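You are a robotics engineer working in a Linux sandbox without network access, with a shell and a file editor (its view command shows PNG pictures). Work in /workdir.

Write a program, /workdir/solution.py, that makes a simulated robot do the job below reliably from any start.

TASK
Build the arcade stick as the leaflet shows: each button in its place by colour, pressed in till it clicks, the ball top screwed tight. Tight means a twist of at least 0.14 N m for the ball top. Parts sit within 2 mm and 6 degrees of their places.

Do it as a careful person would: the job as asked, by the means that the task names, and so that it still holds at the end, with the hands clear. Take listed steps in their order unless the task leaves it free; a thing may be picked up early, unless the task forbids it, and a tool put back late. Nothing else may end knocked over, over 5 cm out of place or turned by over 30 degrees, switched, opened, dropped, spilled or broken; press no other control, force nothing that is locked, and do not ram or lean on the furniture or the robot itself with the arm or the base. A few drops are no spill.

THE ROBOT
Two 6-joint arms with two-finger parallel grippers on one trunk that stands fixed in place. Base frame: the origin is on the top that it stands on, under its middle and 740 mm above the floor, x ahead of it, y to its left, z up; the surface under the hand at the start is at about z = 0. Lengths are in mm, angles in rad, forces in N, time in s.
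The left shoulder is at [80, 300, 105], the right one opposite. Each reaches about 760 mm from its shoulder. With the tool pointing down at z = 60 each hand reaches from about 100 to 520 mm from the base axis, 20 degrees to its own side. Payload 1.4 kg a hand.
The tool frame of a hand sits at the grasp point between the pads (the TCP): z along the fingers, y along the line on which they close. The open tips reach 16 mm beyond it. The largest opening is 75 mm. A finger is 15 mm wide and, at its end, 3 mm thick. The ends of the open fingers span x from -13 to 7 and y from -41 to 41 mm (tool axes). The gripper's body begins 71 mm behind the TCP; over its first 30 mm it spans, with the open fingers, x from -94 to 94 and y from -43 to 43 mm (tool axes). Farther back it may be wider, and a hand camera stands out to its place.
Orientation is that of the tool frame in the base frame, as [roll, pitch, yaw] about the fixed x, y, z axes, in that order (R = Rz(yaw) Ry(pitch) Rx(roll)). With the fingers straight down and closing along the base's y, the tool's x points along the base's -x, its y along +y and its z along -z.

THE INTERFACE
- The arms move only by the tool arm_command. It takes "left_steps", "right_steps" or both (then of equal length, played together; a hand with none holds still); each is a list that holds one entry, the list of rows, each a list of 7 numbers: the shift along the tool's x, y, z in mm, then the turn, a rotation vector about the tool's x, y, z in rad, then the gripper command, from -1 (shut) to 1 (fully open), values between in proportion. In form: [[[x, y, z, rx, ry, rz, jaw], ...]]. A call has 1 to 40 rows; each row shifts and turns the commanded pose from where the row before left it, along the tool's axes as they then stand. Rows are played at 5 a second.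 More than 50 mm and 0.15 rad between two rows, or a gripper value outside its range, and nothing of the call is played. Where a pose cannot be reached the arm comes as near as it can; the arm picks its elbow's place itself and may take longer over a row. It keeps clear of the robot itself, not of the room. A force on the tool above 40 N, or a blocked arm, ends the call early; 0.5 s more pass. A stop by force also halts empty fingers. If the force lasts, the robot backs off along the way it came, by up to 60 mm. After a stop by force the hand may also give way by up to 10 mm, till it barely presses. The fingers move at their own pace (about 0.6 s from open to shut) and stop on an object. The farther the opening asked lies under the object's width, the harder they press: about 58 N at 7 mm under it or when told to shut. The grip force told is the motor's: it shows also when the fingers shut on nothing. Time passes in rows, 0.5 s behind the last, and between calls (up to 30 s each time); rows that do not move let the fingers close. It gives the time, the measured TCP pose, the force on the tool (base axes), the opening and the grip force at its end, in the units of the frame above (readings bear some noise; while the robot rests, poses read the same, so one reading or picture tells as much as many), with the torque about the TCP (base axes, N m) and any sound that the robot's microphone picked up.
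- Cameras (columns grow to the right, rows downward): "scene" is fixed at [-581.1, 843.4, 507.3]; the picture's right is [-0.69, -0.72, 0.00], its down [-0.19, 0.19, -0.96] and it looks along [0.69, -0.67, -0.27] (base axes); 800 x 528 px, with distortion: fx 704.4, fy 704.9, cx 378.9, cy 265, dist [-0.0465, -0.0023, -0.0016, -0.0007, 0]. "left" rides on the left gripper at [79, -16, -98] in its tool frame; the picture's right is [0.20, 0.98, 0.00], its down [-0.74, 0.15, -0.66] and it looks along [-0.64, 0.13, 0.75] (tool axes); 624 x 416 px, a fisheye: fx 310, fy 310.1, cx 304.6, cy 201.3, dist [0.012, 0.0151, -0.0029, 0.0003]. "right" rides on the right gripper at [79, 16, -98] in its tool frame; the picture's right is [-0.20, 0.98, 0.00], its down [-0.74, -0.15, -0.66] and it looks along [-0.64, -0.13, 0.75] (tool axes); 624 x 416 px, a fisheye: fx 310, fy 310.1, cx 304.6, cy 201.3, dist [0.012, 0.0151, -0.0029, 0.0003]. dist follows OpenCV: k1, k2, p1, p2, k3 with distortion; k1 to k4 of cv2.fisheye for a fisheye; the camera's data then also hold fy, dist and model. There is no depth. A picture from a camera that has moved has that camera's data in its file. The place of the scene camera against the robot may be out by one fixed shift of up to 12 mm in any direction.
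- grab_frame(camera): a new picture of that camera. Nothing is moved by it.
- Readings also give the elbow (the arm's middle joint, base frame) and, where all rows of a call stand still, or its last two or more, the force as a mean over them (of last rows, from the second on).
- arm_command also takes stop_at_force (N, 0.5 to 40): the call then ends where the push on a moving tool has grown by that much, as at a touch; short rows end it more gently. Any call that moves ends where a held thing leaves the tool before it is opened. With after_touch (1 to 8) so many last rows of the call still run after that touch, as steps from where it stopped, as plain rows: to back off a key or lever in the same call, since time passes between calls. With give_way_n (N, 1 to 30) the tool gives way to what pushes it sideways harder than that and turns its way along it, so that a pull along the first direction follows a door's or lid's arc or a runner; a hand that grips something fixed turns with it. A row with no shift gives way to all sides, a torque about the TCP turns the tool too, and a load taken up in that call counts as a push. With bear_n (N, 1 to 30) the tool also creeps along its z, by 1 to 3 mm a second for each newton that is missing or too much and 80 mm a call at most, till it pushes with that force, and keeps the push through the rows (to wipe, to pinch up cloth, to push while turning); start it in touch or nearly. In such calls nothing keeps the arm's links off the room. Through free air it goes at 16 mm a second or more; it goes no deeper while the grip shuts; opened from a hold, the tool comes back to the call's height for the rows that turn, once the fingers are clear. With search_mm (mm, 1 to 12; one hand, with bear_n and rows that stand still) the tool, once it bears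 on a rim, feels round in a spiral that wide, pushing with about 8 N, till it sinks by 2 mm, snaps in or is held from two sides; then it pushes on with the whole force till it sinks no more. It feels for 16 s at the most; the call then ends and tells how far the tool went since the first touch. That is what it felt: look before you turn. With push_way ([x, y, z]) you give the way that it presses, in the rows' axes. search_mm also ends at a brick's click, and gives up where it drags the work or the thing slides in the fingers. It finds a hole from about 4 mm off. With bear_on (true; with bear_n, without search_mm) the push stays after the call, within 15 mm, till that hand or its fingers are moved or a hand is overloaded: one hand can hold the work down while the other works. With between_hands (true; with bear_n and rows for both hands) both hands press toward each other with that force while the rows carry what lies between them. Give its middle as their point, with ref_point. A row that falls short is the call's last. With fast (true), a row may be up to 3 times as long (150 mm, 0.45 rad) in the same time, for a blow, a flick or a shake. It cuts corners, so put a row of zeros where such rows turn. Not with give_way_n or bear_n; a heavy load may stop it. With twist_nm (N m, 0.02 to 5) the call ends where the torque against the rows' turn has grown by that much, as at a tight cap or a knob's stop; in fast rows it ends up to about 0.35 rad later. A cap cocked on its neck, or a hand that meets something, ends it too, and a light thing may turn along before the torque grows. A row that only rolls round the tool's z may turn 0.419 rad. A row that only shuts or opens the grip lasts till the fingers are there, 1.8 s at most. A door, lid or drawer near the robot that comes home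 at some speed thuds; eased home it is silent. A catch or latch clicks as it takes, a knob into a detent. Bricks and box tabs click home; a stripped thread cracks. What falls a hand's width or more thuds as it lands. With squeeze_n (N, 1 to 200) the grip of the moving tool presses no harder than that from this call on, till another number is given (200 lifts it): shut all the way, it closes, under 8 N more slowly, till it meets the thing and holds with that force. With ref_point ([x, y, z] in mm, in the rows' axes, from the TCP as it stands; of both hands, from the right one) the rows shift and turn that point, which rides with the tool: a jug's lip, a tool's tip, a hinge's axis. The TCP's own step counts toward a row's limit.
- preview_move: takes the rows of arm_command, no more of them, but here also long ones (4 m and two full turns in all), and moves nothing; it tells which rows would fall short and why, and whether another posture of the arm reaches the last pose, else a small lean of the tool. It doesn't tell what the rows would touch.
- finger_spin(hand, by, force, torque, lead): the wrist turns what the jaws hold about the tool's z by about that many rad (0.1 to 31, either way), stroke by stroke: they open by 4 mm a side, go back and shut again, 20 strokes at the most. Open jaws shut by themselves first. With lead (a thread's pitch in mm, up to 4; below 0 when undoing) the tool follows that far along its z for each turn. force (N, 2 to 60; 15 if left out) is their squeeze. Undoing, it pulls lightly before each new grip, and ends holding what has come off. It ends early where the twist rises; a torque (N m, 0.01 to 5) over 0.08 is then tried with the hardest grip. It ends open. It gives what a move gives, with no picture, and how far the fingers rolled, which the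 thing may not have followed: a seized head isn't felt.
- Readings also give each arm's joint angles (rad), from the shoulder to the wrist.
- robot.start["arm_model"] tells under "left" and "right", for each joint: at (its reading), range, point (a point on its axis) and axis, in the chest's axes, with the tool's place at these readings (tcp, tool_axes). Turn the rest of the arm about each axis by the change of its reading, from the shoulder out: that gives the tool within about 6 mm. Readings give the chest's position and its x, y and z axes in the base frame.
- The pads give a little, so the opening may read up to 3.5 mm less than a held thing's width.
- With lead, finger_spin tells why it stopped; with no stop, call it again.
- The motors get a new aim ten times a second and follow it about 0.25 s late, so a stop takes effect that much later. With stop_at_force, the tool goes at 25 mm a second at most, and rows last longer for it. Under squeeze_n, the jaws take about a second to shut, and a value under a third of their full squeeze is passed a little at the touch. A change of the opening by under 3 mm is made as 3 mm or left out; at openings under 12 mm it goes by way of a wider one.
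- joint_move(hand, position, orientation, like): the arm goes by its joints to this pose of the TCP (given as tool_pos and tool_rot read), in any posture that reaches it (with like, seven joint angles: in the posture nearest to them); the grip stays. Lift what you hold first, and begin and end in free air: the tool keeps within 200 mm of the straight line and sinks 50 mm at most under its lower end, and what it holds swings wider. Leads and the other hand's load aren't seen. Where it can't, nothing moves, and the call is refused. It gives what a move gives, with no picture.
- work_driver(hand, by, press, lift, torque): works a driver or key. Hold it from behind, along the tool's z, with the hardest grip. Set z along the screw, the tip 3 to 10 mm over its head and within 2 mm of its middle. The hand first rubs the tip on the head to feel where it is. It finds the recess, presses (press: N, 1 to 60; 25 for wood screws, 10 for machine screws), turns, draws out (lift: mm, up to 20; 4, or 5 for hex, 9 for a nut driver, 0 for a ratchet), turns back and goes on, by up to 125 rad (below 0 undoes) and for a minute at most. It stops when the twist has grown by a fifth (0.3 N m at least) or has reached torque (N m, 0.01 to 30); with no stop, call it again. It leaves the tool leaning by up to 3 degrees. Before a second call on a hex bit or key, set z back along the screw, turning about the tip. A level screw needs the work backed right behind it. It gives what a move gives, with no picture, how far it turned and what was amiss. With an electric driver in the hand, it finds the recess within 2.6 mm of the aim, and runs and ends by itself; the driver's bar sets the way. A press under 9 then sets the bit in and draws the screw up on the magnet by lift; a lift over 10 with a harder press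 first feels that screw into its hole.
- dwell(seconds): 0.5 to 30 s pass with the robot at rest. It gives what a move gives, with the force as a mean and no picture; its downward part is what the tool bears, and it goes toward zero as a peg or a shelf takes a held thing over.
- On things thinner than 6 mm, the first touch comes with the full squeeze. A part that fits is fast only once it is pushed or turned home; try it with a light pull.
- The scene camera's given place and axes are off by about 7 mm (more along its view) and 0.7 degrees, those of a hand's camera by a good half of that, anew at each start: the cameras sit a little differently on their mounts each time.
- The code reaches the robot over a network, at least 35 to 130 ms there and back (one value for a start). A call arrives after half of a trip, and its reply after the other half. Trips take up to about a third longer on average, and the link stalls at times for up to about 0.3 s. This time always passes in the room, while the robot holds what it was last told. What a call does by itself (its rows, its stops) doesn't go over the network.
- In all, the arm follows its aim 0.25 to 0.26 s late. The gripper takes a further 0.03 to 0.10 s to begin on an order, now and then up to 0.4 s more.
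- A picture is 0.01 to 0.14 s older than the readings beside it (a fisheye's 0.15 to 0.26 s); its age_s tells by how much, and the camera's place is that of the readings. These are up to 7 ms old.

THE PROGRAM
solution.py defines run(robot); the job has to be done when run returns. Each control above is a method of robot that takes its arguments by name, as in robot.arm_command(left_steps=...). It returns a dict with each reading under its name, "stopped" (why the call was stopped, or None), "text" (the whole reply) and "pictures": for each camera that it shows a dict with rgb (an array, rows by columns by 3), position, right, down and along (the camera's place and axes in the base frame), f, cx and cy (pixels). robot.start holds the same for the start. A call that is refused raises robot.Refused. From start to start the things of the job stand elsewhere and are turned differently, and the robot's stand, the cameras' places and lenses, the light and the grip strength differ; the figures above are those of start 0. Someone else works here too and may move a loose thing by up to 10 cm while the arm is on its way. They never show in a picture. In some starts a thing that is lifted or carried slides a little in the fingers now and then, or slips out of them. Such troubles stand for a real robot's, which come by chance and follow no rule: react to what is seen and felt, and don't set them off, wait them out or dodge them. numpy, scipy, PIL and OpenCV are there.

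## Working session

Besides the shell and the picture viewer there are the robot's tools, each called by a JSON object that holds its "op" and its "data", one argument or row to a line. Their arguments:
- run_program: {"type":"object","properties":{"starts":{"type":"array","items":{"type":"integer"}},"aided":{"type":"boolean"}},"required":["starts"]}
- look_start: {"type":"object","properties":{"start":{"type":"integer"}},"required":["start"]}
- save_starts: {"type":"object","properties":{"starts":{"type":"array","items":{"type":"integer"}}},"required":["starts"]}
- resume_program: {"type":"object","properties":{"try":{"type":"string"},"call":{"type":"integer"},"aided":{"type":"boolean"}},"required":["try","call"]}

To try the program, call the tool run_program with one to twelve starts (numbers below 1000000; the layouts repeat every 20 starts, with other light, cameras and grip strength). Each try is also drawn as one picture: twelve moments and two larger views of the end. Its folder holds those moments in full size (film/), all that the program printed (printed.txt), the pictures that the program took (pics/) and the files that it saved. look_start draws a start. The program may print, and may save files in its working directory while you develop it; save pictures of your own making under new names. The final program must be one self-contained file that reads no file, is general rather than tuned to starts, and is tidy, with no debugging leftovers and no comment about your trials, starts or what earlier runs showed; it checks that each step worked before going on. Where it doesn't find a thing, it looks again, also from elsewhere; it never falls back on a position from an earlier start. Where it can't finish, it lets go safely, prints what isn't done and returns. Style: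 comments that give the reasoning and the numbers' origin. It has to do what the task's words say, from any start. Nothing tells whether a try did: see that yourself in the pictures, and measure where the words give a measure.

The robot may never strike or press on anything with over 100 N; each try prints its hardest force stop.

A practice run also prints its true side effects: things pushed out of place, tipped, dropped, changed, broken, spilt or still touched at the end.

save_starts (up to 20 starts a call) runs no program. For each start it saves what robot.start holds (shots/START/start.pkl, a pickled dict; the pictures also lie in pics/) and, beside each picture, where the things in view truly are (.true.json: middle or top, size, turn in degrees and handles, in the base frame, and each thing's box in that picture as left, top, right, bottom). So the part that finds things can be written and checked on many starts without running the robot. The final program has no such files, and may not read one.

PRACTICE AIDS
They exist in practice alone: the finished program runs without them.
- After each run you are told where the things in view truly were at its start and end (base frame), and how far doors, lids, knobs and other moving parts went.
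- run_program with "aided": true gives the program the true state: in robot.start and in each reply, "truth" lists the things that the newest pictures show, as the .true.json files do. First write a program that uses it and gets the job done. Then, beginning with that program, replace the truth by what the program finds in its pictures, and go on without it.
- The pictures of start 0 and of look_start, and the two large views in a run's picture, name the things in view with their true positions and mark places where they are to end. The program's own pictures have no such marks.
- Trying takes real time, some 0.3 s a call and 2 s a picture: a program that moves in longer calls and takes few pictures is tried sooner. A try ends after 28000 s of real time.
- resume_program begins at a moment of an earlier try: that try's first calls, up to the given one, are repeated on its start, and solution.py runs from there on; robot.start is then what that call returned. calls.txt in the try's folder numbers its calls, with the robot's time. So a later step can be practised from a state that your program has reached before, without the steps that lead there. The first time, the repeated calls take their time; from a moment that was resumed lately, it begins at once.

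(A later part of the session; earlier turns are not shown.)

```bash
cd /workdir; wc -l src/*.py solution.py; cat src/60_bench.py
```

```text
    86 src/10_geometry.py
   132 src/20_view.py
   237 src/30_arm.py
   200 src/40_case.py
   269 src/50_shapes.py
   303 src/60_bench.py
   429 src/70_hand.py
   356 src/80_job.py
  2026 solution.py
  4038 total
# --------------------------------------------------------------------------------------------------
# The bench: where the loose parts lie, and what the hands have to keep clear of
# --------------------------------------------------------------------------------------------------
# The kit's mat lies centred under the case. Sizes as measured on plan views.
MAT_HALF, MAT_HEIGHT = np.array([140.0, 320.0]), 4.0
PEGS, PEG_HEIGHT = np.array([[-50.0, 190, 0], [20, -190, 0]]), 13.0    # for the sleeve and the ball
RACK, RACK_HEIGHT = np.array([-105.0, 220, 0]), 11.0                   # two ribs that bear the washer
SHAFT_HEIGHT = 35.0                                                    # over the panel
ARM_FOOT, FOOT_PLATE_HALF = np.array([60.0, 300.0]), (42, 110)         # of either arm, in the base frame
LEAFLET_HALF_WIDTH, LEAFLET_HALF_DEPTH, LEAFLET_LEAN = 210.0, 96.0, 0.35  # it stands like a tent

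CLOSE = 220.0  # a look from nearer than this tells a part from a shadow, and how it lies
STEEP = 0.55   # the sine of a sight at which an error in a thing's height shifts it by under twice as much


def bare(view):
    """The pixels that show the green table or the blue mat."""
    ground = tinted(view, [Tone(GREENS, (GREY[1], 1), (0, 9)), Tone(BLUES, (0.3, 1), (0, 9))])
    return (ground > TEAL.mask(view) | SHAFT_SLEEVE.mask(view)).astype(np.uint8)


def gap(*excesses):
    """The signed distance from a body, given how far a point lies beyond each of its faces."""
    excess = np.stack(np.broadcast_arrays(*excesses))
    return norm(np.maximum(excess, 0), axis=0) + np.minimum(excess.max(0), 0)


class Part:
    """A loose part: its pose, the height it rests on, and the view that shows it best."""

    def __init__(self, kind, place, floor, view, doubt):
        self.kind, self.pose, self.floor, self.view, self.doubt = kind, frame(place=place), floor, view, doubt
        self.match = None     # of its sighting in that view, once it is measured
        self.proved = np.inf  # the least distance from which it has been seen for sure

    @property
    def place(self):
        return self.pose[:3, 3]

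    @property
    def eye(self):
        return self.view.pose[:3, 3]

    @property
    def lying(self):
        return abs(self.pose[2, 2]) < 0.7

    @property
    def sure(self):
        """Shadows and corners may look like a colourless part, but not like a washer that barely shows on the panel."""
        faint = self.kind is DUST_WASHER and self.floor == PANEL_HEIGHT
        return self.match > (0.9 if self.kind.coloured or faint else 1.2)

    @property
    def handicap(self):
        """Of two alike, a poorly seen part is taken last, and a button that is in the way on the panel first."""
        return -10 if self.floor == PANEL_HEIGHT and not self.kind.black else 30 * max(1.45 - self.match, 0)


class Bench:
    """All that has been seen of the table and the things on it."""

    def __init__(self):
        self.case, self.parts = Case(), []
        self.mat = None                      # its axes are those of the case as it stood at first
        self.leaflet = None                  # its axes start in the middle of its front foot
        self.table = None                    # its middle and half size; there may be a wall at any side
        self.clutter = np.zeros((0, 3))      # points on things that are no part of the job
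        self.spots = np.zeros((0, 3))        # flat places to set a part down on
        self.ball_axis = UP                  # the ball top comes standing on the flat round its bore
        self.upset = set()                   # the kinds of which a part may have been dropped or knocked over

    @property
    def rack(self):
        return np.r_[apply(self.mat, RACK)[:2], RACK_HEIGHT]

    def floor(self, points):
        """The height of the panel, mat or table under the points."""
        over = [np.all(np.abs(apply(inv(pose), points)[..., :2]) < half, -1)
                for pose, half in ((self.case.pose, PANEL_HALF), (self.mat, MAT_HALF))]
        return np.select(over, [PANEL_HEIGHT, MAT_HEIGHT])

    def mat_edge(self, place):
        """How far a place lies beyond the mat's nearest edge, and the outward direction there."""
        offsets = apply(inv(self.mat), place)[:2]
        k = np.argmax(np.abs(offsets) - MAT_HALF)
        return abs(offsets[k]) - MAT_HALF[k], np.sign(offsets[k]) * self.mat[:3, k]

    def support(self, place, shape):
        """The height that a part rests on beside the case; over the mat's edge it leans, and sinks by degrees."""
        return np.interp(self.mat_edge(place)[0], [-2, shape.radius - 3, shape.radius], [MAT_HEIGHT, MAT_HEIGHT / 2, 0])

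    def at_rest(self, part, seen):
        """The axis of a part that is seen at this pose. Pictures tell a lean poorly; the floor allows only a few."""
        shape, axis = part.kind.shape, self.ball_axis if part.kind is BALL_TOP else seen[:3, 2]
        if shape in BUTTONS and part.floor < PANEL_HEIGHT:
            beyond, outward = self.mat_edge(seen[:3, 3])
            foot, at_edge = shape.radii[0], 0 < beyond < shape.radius + 2
            if axis[2] > 0.87:  # its foot may slope from the mat to the table, which shifts its middle out by 4 mm
                leans = at_edge and (axis @ outward > 0.09 or 5 < beyond < foot - 2)
                return rot(leans * np.arcsin(MAT_HEIGHT / max(foot, foot + beyond - 4)) * np.cross(UP, outward))[:, 2]
            if abs(axis[2]) < 0.3 and not at_edge:  # it lies on its foot and its wider flange
                return unit(unit(axis * [1, 1, 0]) + 0.085 * UP)
        # At these leans the sleeve would topple and the ball roll.
        return UP if angle_between(axis, UP) < {SLEEVE: 0.5, BALL: 0.3}.get(shape, 0.09) else axis

    def paper(self, view):
        """The pixels that the leaflet's front covers, and a little more."""
        foot = np.linspace([-3, -LEAFLET_HALF_WIDTH - 5, 0], [-3, LEAFLET_HALF_WIDTH + 5, 0], 12)
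        ridge = foot + LEAFLET_HALF_DEPTH * (X + UP / np.tan(LEAFLET_LEAN))
        corners = apply(self.leaflet, np.linspace(foot, ridge, 4))  # in tiles, since the lens bends long lines
        return np.max([silhouette(view, corners[i:i + 2, j:j + 2]) for i in range(3) for j in range(11)], 0)

    def on_panel(self, view, kind):
        """The pixels that have a kind's colour and stand out from the panel."""
        face = self.case.silhouette(view) > finger_mask(view)
        if not kind.black or not face.any():
            return kind.mask(view)
        # The washer is only a fifth darker than the panel, whose own brightness varies by more than that.
        blue = cv2.GaussianBlur(view.rgb[..., 2], (0, 0), 1)
        usual = cv2.medianBlur(np.uint8(np.where(face, blue, np.median(blue[face]))), 91)
        return kind.mask(view) & (blue < 0.9 * usual)

    def patches(self, view, kind, lost):
        """The outlines of the patches that have a kind's colour.

        The case is black, grey and white, so a colourless kind is looked for on it only when one is `lost`.
        """
        def disc(width):
            return cv2.getStructuringElement(cv2.MORPH_ELLIPSE, (width, width))

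        mask = colour = kind.mask(view)
        if not kind.coloured:
            mask = np.uint8(colour > self.case.silhouette(view, 3, PANEL_HEIGHT - MAT_HEIGHT) | self.paper(view))
        if lost and not kind.coloured:
            foot = (8 if kind.black else 28) * circle(12)  # the shaft stands in a pale disc
            shaft = silhouette(view, apply(self.case.pose, SHAFT + [foot, 8 * circle(12) + SHAFT_HEIGHT * UP]))
            mask |= self.on_panel(view, kind) & (self.case.silhouette(view, -2) > shaft)
            mask = colour & cv2.morphologyEx(cv2.morphologyEx(mask, cv2.MORPH_OPEN, disc(3)), cv2.MORPH_CLOSE, disc(9))
        thinnest = 13 if lost and kind is WHITE else 5  # px; the panel's white lines come out 6 wide
        mask = cv2.morphologyEx(np.uint8(mask > finger_mask(view)), cv2.MORPH_OPEN, disc(thinnest))
        return [outline[:, 0] for outline in cv2.findContours(mask, cv2.RETR_EXTERNAL, cv2.CHAIN_APPROX_NONE)[0]]

    def blobs(self, view, lost):
        """The patches of about a part's size that lie on the table, the mat or the panel, as parts."""
        hidden, ground, face, eye = finger_mask(view), bare(view), self.case.silhouette(view, -7), view.pose[:3, 3]
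        for kind in KINDS:
            for outline in self.patches(view, kind, kind is lost):
                middle = outline.mean(0)
                if covered(face, outline).any():
                    floor = PANEL_HEIGHT
                elif kind is DUST_WASHER and norm(view.on_level(middle, RACK_HEIGHT) - self.rack) < 12:
                    floor = RACK_HEIGHT
                else:
                    floor = self.support(view.on_level(middle, (MAT_HEIGHT + kind.shape.height) / 2), kind.shape)
                place = view.on_level(middle, floor + kind.shape.height / 2)
                distance = norm(place - eye)
                across = (view.rays(outline) @ tilt_to(eye - place))[:, :2] * distance
                # Blur takes a pixel or two off each side of a patch.
                width, length = np.sort(cv2.minAreaRect(across.astype(np.float32))[1]) + 3 * distance / view.focal[0]
                radius, diagonal = kind.shape.radius, np.hypot(2 * kind.shape.radius, kind.shape.height)
                sized = 1.2 * radius < width < 3.6 * radius and 1.5 * radius < length < 1.5 * diagonal
                if not (sized and distance < 480 and unit(eye - place)[2] > STEEP):
                    continue
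                # A loose part has ground round it. A colourless patch that is cut off may belong to the robot.
                around = outline + 4 * unit(outline - middle)
                cut_off = np.mean(covered(hidden, around) | ~view.inside(around))
                if floor == PANEL_HEIGHT:
                    seats = apply(self.case.pose, HOLES[list(self.case.filled)])
                    loose = np.all(norm(seats - view.on_level(middle, PANEL_HEIGHT + 4), axis=1) > 12)
                else:
                    loose = np.mean(covered(ground, around)) > 0.25
                plate = np.all(np.abs(np.abs(place[:2]) - ARM_FOOT) < FOOT_PLATE_HALF)
                if loose and cut_off < (0.35 if kind.coloured else 0.1) and self.inset(place) > 12 and not plate:
                    yield Part(kind, place, floor, view, distance * (1 + 4 * cut_off))

    def notice(self, view, lost=None):
        """Bring the list of loose parts up to date with a picture."""
        ground = bare(view)

        def gone(part):
            pixels = view.project(part.place + np.vstack([4 * circle(4), 11 * circle(10)]))
            return norm(part.place - view.pose[:3, 3]) < 400 and np.all(view.inside(pixels) & covered(ground, pixels))

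        def ghost(part):
            """The dark or pale side of another part, which lies on the same line of sight."""
            sight = unit(part.place - part.eye)
            return not part.kind.coloured and any(
                norm(np.cross(other.place - part.place, sight)) < other.kind.shape.radius + 3
                for other in self.parts if KINDS.index(other.kind) < KINDS.index(part.kind))

        self.parts = [part for part in self.parts if not gone(part)]
        for blob in self.blobs(view, lost):
            same = [part for part in self.parts if part.kind is blob.kind and norm(part.place - blob.place) < 25]
            if all(blob.doubt < 0.9 * part.doubt for part in same) and not ghost(blob):
                if same:
                    blob.pose[:3, :3], blob.proved = same[0].pose[:3, :3], same[0].proved
                if blob.kind.coloured or self.measure(blob):
                    self.parts = [part for part in self.parts if part not in same] + [blob]
        self.parts = [part for part in self.parts if not ghost(part)]

    def map_out(self, views):
        """Find the leaflet, other things and the free places in a plan view made of all the pictures."""
        self.mat = self.case.pose
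        shown, free, pale, gaudy = np.zeros((4, *PLAN.shape[:2]), np.float32)
        for view in views:
            pixels, near = view.project(PLAN), norm(PLAN - view.pose[:3, 3], axis=-1) < 520
            seen = near & view.inside(pixels) & ~covered(finger_mask(view), pixels)
            _, saturation, brightness = view.tones
            shown += seen
            free += seen & covered(bare(view), pixels)
            pale += seen & covered((saturation < 0.25) & (brightness > 0.8) & (bare(view) == 0), pixels)
            gaudy += seen & covered((saturation > 0.4) & (bare(view) == 0), pixels)
        free, pale, gaudy = np.array([free, pale, gaudy]) / np.maximum(shown, 1)

        # The leaflet's foot is a line with paper behind it, and bare table before it and beyond its ends.
        patch = PLAN[:60, :200] - PLAN[30, 100]
        guesses = []
        for turn in np.radians(np.arange(-14, 15)):
            x, y, _ = np.moveaxis(patch @ rot(turn * UP), -1, 0)
            paper = (x >= 0) & (np.abs(y) < LEAFLET_HALF_WIDTH)
            pattern = np.float32(2 * paper - 1) * (np.abs(x) < 12) * (np.abs(y) < LEAFLET_HALF_WIDTH + 30)
            _, score, _, (j, i) = cv2.minMaxLoc(cv2.matchTemplate(pale - free, pattern, cv2.TM_CCORR))
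            guesses.append((score, turn, i, j))
        _, turn, i, j = max(guesses)
        self.leaflet = frame(rot(turn * UP), PLAN[i + 30, j + 100])

        # A coloured patch wider than any part is clutter. A free place has room for a part and the open fingers.
        def wide(cells, radius):
            return cv2.distanceTransform(cells.astype(np.uint8), cv2.DIST_L2, 3) * PLAN_CELL > radius

        self.clutter = PLAN[::8, ::8][~wide(~wide(gaudy > 0.7, 24), 24)[::8, ::8]]
        floors = self.floor(PLAN)
        flat = wide((free > 0.3) & (floors == 0), 32) | wide((free > 0.3) & (floors == MAT_HEIGHT), 32)
        self.spots = (PLAN + floors[..., None] * UP)[::12, ::12][flat[::12, ::12]]
        table = PLAN[wide(free > 0.5, 10)][:, :2]
        self.table = (table.max(0) + table.min(0)) / 2, np.ptp(table, axis=0) / 2 + 10

    def hidden(self, part, eyes):
        """The share of a part that the case hides from each of these eyes."""
        points = part.place + 0.8 * min(part.kind.shape.radius, part.kind.shape.height / 2) * DIRECTIONS[::20]
        lines = points[:, None] + np.arange(0, 150, 5)[:, None] * unit(eyes[..., None, :] - points)[..., None, :]
        return ((self.floor(lines) == PANEL_HEIGHT) & (lines[..., 2] < PANEL_HEIGHT)).any(-1).mean(-1)

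    def poorly_seen(self, part, eyes):
        """Whether each eye sees too little of a part to tell how it lies: from low down, end on or past the case."""
        sights = unit(eyes - part.place)
        end_on = np.abs(sights @ part.pose[:3, 2]) > (0.7 if part.lying else 0.93)
        return (sights[..., 2] < STEEP) | end_on | (self.hidden(part, eyes) > 0.15)

    def measure(self, part, known=False):
        """Find how a part lies from its outline in its view, or refine what is known; tells whether it was there."""
        view, hidden, shape = part.view, finger_mask(part.view), part.kind.shape
        poor = self.poorly_seen(part, part.eye) and part.proved < np.inf
        floor = None if unit(part.eye - part.place)[2] < (0.7 if poor and part.lying else STEEP) else part.floor
        known = known or poor or floor is None
        askew = part.floor == PANEL_HEIGHT and shape in BUTTONS  # it may hang in a hole
        # From above, a button's two ends look much alike, so it is not taken to be upside down without a cause.
        rests = RESTS[shape] & (~UPSIDE_DOWN | (part.kind in self.upset)) | askew
        axes, play = ([part.pose[:3, 2]], 10) if known else (DIRECTIONS[rests], 24)
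        colour = part.kind.wide_mask(view) if known else part.kind.mask(view)
        if part.floor < PANEL_HEIGHT:
            hidden = hidden | self.case.silhouette(view)
        elif part.kind.black:
            colour = self.on_panel(view, part.kind)
        sighting = Sighting(view, shape, colour, hidden, part.place, floor, axes, play)
        part.match = sighting.match * (self.hidden(part, part.eye) < 0.7)
        if part.sure:
            part.proved = min(part.proved, norm(part.place - part.eye))
            if shape is BALL and BALL_TOP in self.upset:
                self.ball_axis = ball_axis(view, sighting.pose[:3, 3], self.ball_axis)
            part.pose = frame(tilt_to(self.at_rest(part, sighting.pose)), sighting.pose[:3, 3])
        return part.sure

    def inset(self, points):
        """How far each point lies inside the table's far edge and its sides."""
        middle, half = self.table
        return np.minimum(middle[0] + half[0] - points[..., 0], half[1] - np.abs(points[..., 1] - middle[1]))

    def clearance(self, points, skip=None):
        """How far each point is from the nearest thing that stands about, but for what is at the place `skip`."""
        # Upright cylinders as x, y, radius and top: first the camera pole, which leans back, and the arms' feet.
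        posts = [(0, 0, 50, 900), (-80, 0, 85, 900), (*ARM_FOOT, 68, 200), (*ARM_FOOT * [1, -1], 68, 200),
                 (*apply(self.case.pose, SHAFT)[:2], 10, PANEL_HEIGHT + SHAFT_HEIGHT),
                 (*self.rack[:2], 16, RACK_HEIGHT)]
        posts += [(*peg[:2], 4, PEG_HEIGHT) for peg in apply(self.mat, PEGS)]
        posts += [(*point[:2], 14, 45) for point in self.clutter]
        posts += [(*part.place[:2], max(part.kind.shape.radius, 10) + 2, part.floor + part.kind.shape.height + 2)
                  for part in self.parts]
        posts = np.array([post for post in posts if skip is None or norm(post[:2] - skip[:2]) > 12])
        apart = norm(points[..., None, :2] - posts[:, :2], axis=-1)
        x, y, z = np.moveaxis(apply(inv(self.leaflet), points), -1, 0)
        face = (np.abs(x - LEAFLET_HALF_DEPTH) - LEAFLET_HALF_DEPTH) * np.cos(LEAFLET_LEAN) + z * np.sin(LEAFLET_LEAN)
        return np.min([gap(apart - posts[:, 2], points[..., 2:] - posts[:, 3]).min(-1),
                       gap(face, np.abs(y) - LEAFLET_HALF_WIDTH), self.inset(points)], 0)

    def headroom(self, points):
        """How far each point is from the table, the mat and the case."""
        distance = points[..., 2]
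        for pose, half, height in ((self.case.pose, PANEL_HALF, PANEL_HEIGHT), (self.mat, MAT_HALF, MAT_HEIGHT)):
            x, y, _ = np.moveaxis(np.abs(apply(inv(pose), points)), -1, 0)
            distance = np.minimum(distance, gap(x - half[0], y - half[1], points[..., 2] - height))
        return distance
```

```bash
cd /workdir; cat src/80_job.py
```

```text
# --------------------------------------------------------------------------------------------------
# The job
# --------------------------------------------------------------------------------------------------
# A step's seat is where the part's foot first meets the case, in case axes.
Step = namedtuple("Step", "kind seat hole")
# As the leaflet lists them: the small buttons, the far row and the near row from the left, then the stick.
COLOURS = [WHITE, WHITE, TEAL, YELLOW, RED, PURPLE, RED, PURPLE, YELLOW, TEAL]
STEPS = ([Step(kind, HOLES[hole], hole) for hole, kind in enumerate(COLOURS)]
         + [Step(kind, SHAFT + SHAFT_HEIGHT * UP, None) for kind in (SHAFT_SLEEVE, DUST_WASHER, BALL_TOP)])

SURVEY = np.array([-1.3, -1.0, -0.7, -0.4, -0.1, 0.25])  # turns of the arm; each view overlaps the next by half
# Looks at the panel that vary every joint: x and y (to the arm's own side) in case axes, turn and pitch.
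CALIBRATION = ((30, 190, -1.3, 0.4), (-60, 60, -1.5, 0.3), (-20, 60, -0.6, 0.2), (-90, 170, -0.3, 0.3),
               (-60, 0, 0, 0.3), (-20, -60, 0.6, 0.45), (-150, 40, 1.0, 0.4), (-60, 60, 1.5, -0.1))
CAP_HEIGHT = 9.0                    # over the panel, of a button that has dropped into its hole
BALL_LOOSE, BALL_HOME = 49.0, 43.0  # height of the ball's middle over the panel at the thread's two ends
TIGHT = 0.4                         # N m read: twice the 0.14 asked for, and 0.12 for the wrist's friction
TRIES = 20                          # for a step; turning an upside-down part over takes three to five
SEARCHES = 4                        # in vain, before a part is given up for lost


class Job:
    """The leaflet's steps, each done by the hand that is best placed for it."""

    def __init__(self, robot):
        self.robot, self.bench = robot, Bench()
        self.case = self.bench.case
        self.hands = [Hand(robot, name, self.bench) for name in ("left", "right")]
        self.hand = self.hands[0]  # the one at work

    def use(self, hand):
        """Go on with this hand; only one is over the work at a time."""
        if hand is not self.hand:
            self.hand.park()
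        self.hand = hand
        return hand

    # ---- getting to know the arms and the bench

    def prepare(self):
        """Find the cameras' mounts, the case and the arms' errors, and map the bench."""
        views, sightings, casts = [], [], {hand: [hand.cast] for hand in self.hands}

        def learn(hand, view):
            known = sum(sighting[0] is hand for sighting in sightings)
            fit = known and self.case.follow(view, self.case.pose, 0.03) or known < 4 and self.case.search(view)
            if fit:
                seen = inv(fit.case) @ view.tool
                axes = np.kron(np.eye(2), seen[:3, :3])
                sightings.append((hand, hand.aim, seen, axes.T @ inv(fit.knowledge + 1e-4 * np.eye(6)) @ axes))
                casts[hand].append(colour_cast(view, fit.case))
                self.case.pose = fit.case if self.case.pose is None else self.case.pose
                calibrate(self.hands, self.case, sightings)

        for hand in self.hands:
            hand.find_mount(hand.look())
            for turn in (-0.6, -0.2, PARKING_TURN):
                if hand.mount_match < 0.85:  # against a plain ground, nine tenths of the outline are found
                    hand.play(hand.spaced(hand.route(hand.folded(turn * hand.side))))
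                    hand.find_mount(hand.look())
            hand.park()
        for hand in self.hands:
            for view in self.use(hand).survey(SURVEY):
                views.append((hand, hand.aim, view))
                learn(hand, view)
            if self.case.pose is None:
                raise Trouble("the case is not to be seen")
            for x, y, turn, pitch in CALIBRATION:
                place = self.case.pose[:3, 3] + [x, y * hand.side, 0]
                heading = np.arctan2(*(place - hand.base)[1::-1]) + turn * hand.side
                hand.settle(hand.true_tool(hand.lifted(frame(rot(heading * UP) @ rot(-pitch * Y) @ DOWNWARD, place))))
                learn(hand, hand.look())
            hand.cast = np.median(casts[hand], 0)
        views = [view.balance(hand.cast).place(hand.true_tool(motors), hand.mount) for hand, motors, view in views]
        self.bench.map_out(views)
        for view in views:
            self.bench.notice(view)

    def candidates(self, kind):
        """The loose parts of a kind, each measured; those that a close look does not bear out are dropped."""
        for part in [part for part in self.bench.parts if part.kind is kind and part.match is None]:
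            excused = part.proved < CLOSE and self.bench.poorly_seen(part, part.eye)
            if not self.bench.measure(part) and norm(part.place - part.eye) < CLOSE and not excused:
                self.bench.parts.remove(part)
        return [part for part in self.bench.parts if part.kind is kind]

    def search(self, kind):
        """Look over the table for a part: with each arm, and again from between the first places."""
        for turns, nod in ((SURVEY, 0), (SURVEY - 0.15, 0.2), (SURVEY, -0.15)):
            for hand in sorted(self.hands, key=lambda hand: hand is not self.hand):
                for view in self.use(hand).survey(turns, nod):
                    self.bench.notice(view, kind)
                if any(part.sure for part in self.candidates(kind)):
                    return

    # ---- fetching

    def choose(self, step, loyalty):
        """The best plan for taking one of the step's parts."""
        options = []
        for part in self.candidates(step.kind):
            plans = [hand.plan(part, step.seat, loyalty) for hand in self.hands]
            if min(plan.cost for plan in plans) > 20:
                plans += [hand.plan_pinch(part, loyalty) for hand in self.hands]
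            options += [plan for plan in plans if plan.cost < np.inf]
        if not options:
            raise Missing("none is to be seen where a hand can take it")
        return min(options, key=lambda plan: plan.cost + plan.part.handicap)

    def fetch(self, step):
        """Take up a part for the step. Returns whether it is held so that it can go straight to its seat."""
        kind, view = step.kind, None
        for attempt in range(10):
            if attempt < 3 and not self.candidates(kind):
                self.search(kind)
            plan = self.choose(step, 0.6 * max(attempt - 1, 1))
            hand, part, hover = self.use(plan.hand), plan.part, withdrawn(plan.tool, HOVER)
            hand.failed.append(plan.tool)  # till it has proved itself
            # The open jaws leave 7 mm a side, so the hand is right once a fresh look would move it by 3 mm or so.
            if part.view is view and hand.alike(hover, hand.tool, 2.5 + attempt / 3, 0.15 + attempt / 50):
                break
            hand.jaw, vantage = plan.opening, hover
            if part.proved > CLOSE and self.bench.poorly_seen(part, hand.eyes(hover)):  # first a better look
                cost, above = hand.poising(part.place + 60 * UP, plan.opening, part)
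                vantage = above if cost < np.inf else hover
            hand.travel(vantage)
            view = hand.look()
            part.view, part.doubt, part.match = view, np.inf, None
            self.bench.notice(view)
            if any(norm(other.place - part.place) < 25 for other in self.candidates(kind)):
                hand.failed.pop()
        else:
            raise Trouble("it is never where it was last seen")
        hand.come_down(plan.tool)
        part.view = hand.look()
        if plan.axis is not None:
            part.pose = frame(tilt_to(plan.axis), part.place)
        self.bench.measure(part, known=True)
        self.bench.parts.remove(part)
        if part.match < 0.45 and kind.coloured and self.bench.hidden(part, part.eye) < 0.5:
            hand.slide(hover)
            raise Trouble("it is not between the fingers")
        if plan.axis is None:
            hand.pinch(part)
        else:
            hand.pick_up(kind, inv(part.view.tool) @ part.pose)
        hand.failed.pop()
        return plan.direct

    def set_down(self, step):
        """Put the held part on a free place, as upright as can be and handy for the arm nearest its seat."""
        hand, shape = self.hand, self.hand.kind.shape
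        nearest = min(self.hands, key=lambda other: norm(other.base - apply(self.case.pose, step.seat)))
        spots, skip = self.bench.spots, None
        if hand.kind is DUST_WASHER:  # lying flat it would be hard to take again
            spots, skip = self.bench.rack[None], self.bench.rack
        # 310 mm from an arm's foot is the middle of its reach.
        space = np.minimum(self.bench.clearance(spots), self.bench.headroom(spots + 55 * UP))
        awkward = sum(weight * ((norm((spots - other.base)[:, :2], axis=1) - 310) / 100) ** 2
                      for weight, other in ((1, nearest), (0.3, hand))) + np.maximum(50 - space, 0) / 3
        awkward += np.maximum(150 - spots[:, 0], 0) / 8  # the robot keeps its arms well off its trunk
        best, options = np.argsort(awkward)[:30], []
        # Near its ways to rest. A button rights itself from 0.5 rad, and the ball rolls back onto its flat.
        tilts = np.array([0.2, 1.4, 1.8, 2.05] + {BALL: [0.8, 2.4], SLEEVE: [], WASHER: []}.get(shape, [0.38]))
        for tilt in (0, *tilts, *-tilts, np.pi):
            for lean in TURNS @ frame(rot(tilt * Y)):
                poses = np.array([shifted(lean, spot + shape.foot_depth(lean[:3, 2]) * UP) for spot in spots[best]])
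                tools = above_floor(poses @ inv(hand.held), hand.opening, spots[best, 2] + 1)
                costs = hand.rate(tools, hand.opening + SPARE_OPENING, skip, HOVER) + awkward[best] + 6 * abs(tilt)
                k = costs.argmin()
                if costs[k] < np.inf:  # a lying part can be stood up only from its top end
                    part = Part(hand.kind, poses[k, :3, 3], spots[best[k], 2], None, 0)
                    part.pose[:3, :3] = lean[:3, :3] @ rot((round(2 * tilt / np.pi) * np.pi / 2 - tilt) * Y)
                    onward = min(other.plan(part, step.seat, 0).cost for other in self.hands)
                    options.append((costs[k] + min(onward, 30), tools[k]))
        if not options:
            raise Trouble("there is no place to set it down")
        _, tool = min(options, key=lambda option: option[0])
        hand.failed.append(tool)
        hand.travel(withdrawn(tool, HOVER))
        hand.slide(tool, 6)
        hand.failed.pop()
        if shape is BALL:
            self.bench.ball_axis = (tool @ hand.held)[:3, 2]
        hand.release(SPARE_OPENING)
        hand.slide(withdrawn(tool, HOVER))
        self.bench.notice(hand.look())

    # ---- fitting

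    def insert(self, step):
        """Put the held part into its hole or onto the shaft, and let go of it there."""
        hand, kind = self.hand, step.kind
        cost, tool = hand.placing(kind, hand.held, step.seat)
        if cost == np.inf:
            raise Trouble("held as it is, it cannot be brought to its place")
        hand.travel(shifted(tool, 11 * UP))
        if kind is BALL_TOP:
            hand.offer(step.seat - 0.8 * UP, hand.lower_onto_thread, 1.5)  # the bore cuts that much off its foot
            hand.release(12)
            return
        if kind is DUST_WASHER:
            hand.work_over(step.seat, SLEEVE.height)
        elif kind is SHAFT_SLEEVE:  # swayed past the step where the thread ends
            hand.offer(step.seat, lambda gap: hand.lower([gap + 6, 8], 2.5), 1.8)
        else:  # 6 mm down, a button is past its lead-in or else felt to stand on the rim
            hand.offer(step.seat, lambda gap: hand.lower([gap + 6, 6]), 2.2)
        hand.release(7)
        hand.slide(shifted(hand.tool, 18 * UP))

    def in_place(self, step):
        """Whether the step's part is in its hole or down on the shaft; one look may miss it in the hand's shadow."""
        return any(self.seen_in_place(step) for _ in range(2))

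    def seen_in_place(self, step):
        hand = self.over(step.seat + 25 * UP, 50)
        view = hand.look()
        case = hand.find_case(view)
        if step.kind is BALL_TOP:
            seen = self.ball_height(view, case) is not None
        elif step.hole is not None:
            seen = cap_seen(view, step.kind, case @ frame(place=step.seat + CAP_HEIGHT * UP + step.kind.shape.foot))
        else:
            pose = inv(view.tool) @ case @ frame(place=SHAFT + 0.4 * UP - step.kind.shape.foot)
            seen = outline_fit(view, step.kind, pose, [0.5] * 3, (3, 2, 2)).found > 40  # of some 70 in sight
        if not seen:
            self.case.filled.discard(step.hole)
            hand.failed.append(hand.tool)  # so that the next look is from elsewhere
        return seen

    def over(self, spot, opening):
        """Bring the fingertips of the hand that is best placed for it to a spot in case axes."""
        options = [(*hand.poising(apply(self.case.pose @ hand.case_error, spot), opening), hand) for hand in self.hands]
        cost, tool, hand = min(options, key=lambda option: option[0] + 0.3 * (option[2] is not self.hand))
        if cost == np.inf:
            raise Trouble("no hand can get over its place")
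        self.use(hand).jaw = opening
        hand.travel(tool)
        return hand

    def press(self, step):
        """Press a button home with the shut fingertips, a little farther at a time, till it is heard to snap."""
        spot = step.seat + (CAP_HEIGHT + 8) * UP
        hand = self.over(spot, 0)
        miss = apply(hand.find_case(hand.look()), spot) - apply(hand.tool, TIP)
        if norm(miss[:2]) > 2:
            hand.settle(shifted(hand.tool, miss))
            miss = np.zeros(3)
        top, snaps, idle = shifted(hand.tool, miss), hand.snaps, hand.push
        for depth in range(16, 44, 4):  # the arm is a spring of 1 to 2.5 N a mm; a button takes 6 to 24 N
            hand.slide(shifted(top, -depth * UP), 4)
            if hand.snaps > snaps or hand.push - idle > 28:
                break
        hand.slide(top)
        if hand.snaps == snaps:
            raise Trouble("no click was heard")

    def ball_height(self, view, case):
        """The height over the panel at which the ball's middle is seen on the shaft, or None."""
        pose = inv(view.tool) @ case @ frame(place=SHAFT + (BALL_LOOSE + BALL_HOME) / 2 * UP)
        starts = [np.r_[shift * UP, 0, 0, 0] for shift in (-4, -2, 2, 4)]
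        fit = outline_fit(view, BALL_TOP, pose, [1, 1, 5], (5, 4, 3, 2, 2), starts=starts)
        middle = (inv(case) @ view.pose @ fit.pose)[:3, 3] - SHAFT
        sight = unit(middle + SHAFT - apply(inv(case), view.pose[:3, 3]))
        if fit.share < 0.4 or norm(middle[:2]) > 3:
            return None
        return middle[2] - sight[2] * (middle[:2] @ sight[:2]) / (sight[:2] @ sight[:2])

    def screw(self, step):
        """Screw the ball down stroke by stroke till it is both felt and seen to be home, and tighten it."""
        reach = frame(place=BALL.overlap * UP - TIP)
        options = [(*hand.placing(BALL_TOP, inv(pitch @ reach), step.seat), hand)
                   for hand in self.hands for pitch in PITCHES[PITCHES[:, 2, 2] < -0.8]]
        _, tool, hand = min(options, key=lambda option: option[0])
        self.use(hand).jaw = 2 * BALL.radius + SPARE_OPENING
        hand.travel(shifted(tool, 15 * UP))
        grasp, arc, seated = frame(tool[:3, :3]) @ reach, None, False
        for _ in range(12):  # the thread takes six turns: 21 to 36 strokes, as the wrist's range allows
            view = hand.look()
            case = hand.find_case(view)
            height = self.ball_height(view, case)
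            if height is None:
                raise Trouble("the ball has left the shaft")
            if arc is None:
                middle = frame(place=apply(case, SHAFT + (BALL_LOOSE + BALL_HOME) / 2 * UP))
                arc = [middle @ frame(rot(turn * UP)) @ grasp for turn in np.linspace(0.9, -0.9, 16)]
                arc = np.array([hand.motors_for(tool) for tool in arc if hand.room(tool) > 0.02])
                hand.settle(middle @ grasp)
            if seated and height < BALL_HOME + 1.5 and hand.tighten(arc, TIGHT):
                return
            seated = any(hand.run_down(arc) for _ in range(6))
        raise Trouble("the ball does not get tight")

    def recover(self, step, trouble):
        """After a trouble: put down what is still held, or else look over the table again."""
        hand = self.hand
        self.bench.upset.add(step.kind)
        if hand.loaded:
            self.set_down(step)
        else:
            hand.kind = hand.held = None
            for view in hand.survey(SURVEY):
                self.bench.notice(view, step.kind)
        if step.kind is BALL_TOP and isinstance(trouble, Misfit):
            self.bench.ball_axis = -UP  # taking it to be upside down has it turned over, which shows its bore

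    def do(self, step):
        """Fetch, fit and check the step's part; after a trouble, first see whether it is in its place already."""
        offered, trouble, searches = False, None, 0
        for _ in range(TRIES):
            try:
                if trouble:
                    self.recover(step, trouble)
                trouble = None
                if not (offered and self.in_place(step)):
                    offered = self.fetch(step)
                    if not offered:
                        self.set_down(step)
                        continue
                    self.insert(step)
                    if step.kind is not BALL_TOP and not self.in_place(step):
                        raise Trouble("it is not seen in its place")
                if step.hole is not None:
                    self.case.filled.add(step.hole)
                    self.press(step)
                elif step.kind is BALL_TOP:
                    self.screw(step)
                return
            except (Trouble, self.robot.Refused) as caught:
                trouble, searches = caught, searches + isinstance(caught, Missing)
                if searches == SEARCHES:
                    raise
                print(f"{step.kind.name}: {trouble}; trying again")
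        raise Trouble("too many tries")

    def finish(self, step):
        """Put down what is still held, and take the hands away from the work."""
        for _ in range(3):  # each time at another place
            with suppress(Trouble, self.robot.Refused):
                if self.hand.loaded:
                    self.set_down(step)
        with suppress(Trouble, self.robot.Refused):
            self.hand.park()


def run(robot):
    """Do the leaflet's steps in their order, and tell what is left if one of them cannot be done."""
    job, done = Job(robot), 0
    try:
        job.prepare()
        for done, step in enumerate(STEPS):
            job.do(step)
        print("The arcade stick is built.")
    except Exception as trouble:  # whatever it is, the hands have to let go and get clear
        print(f"Stopped: {trouble}. Not done: {', '.join(step.kind.name for step in STEPS[done:])}.")
    job.finish(STEPS[done])
```

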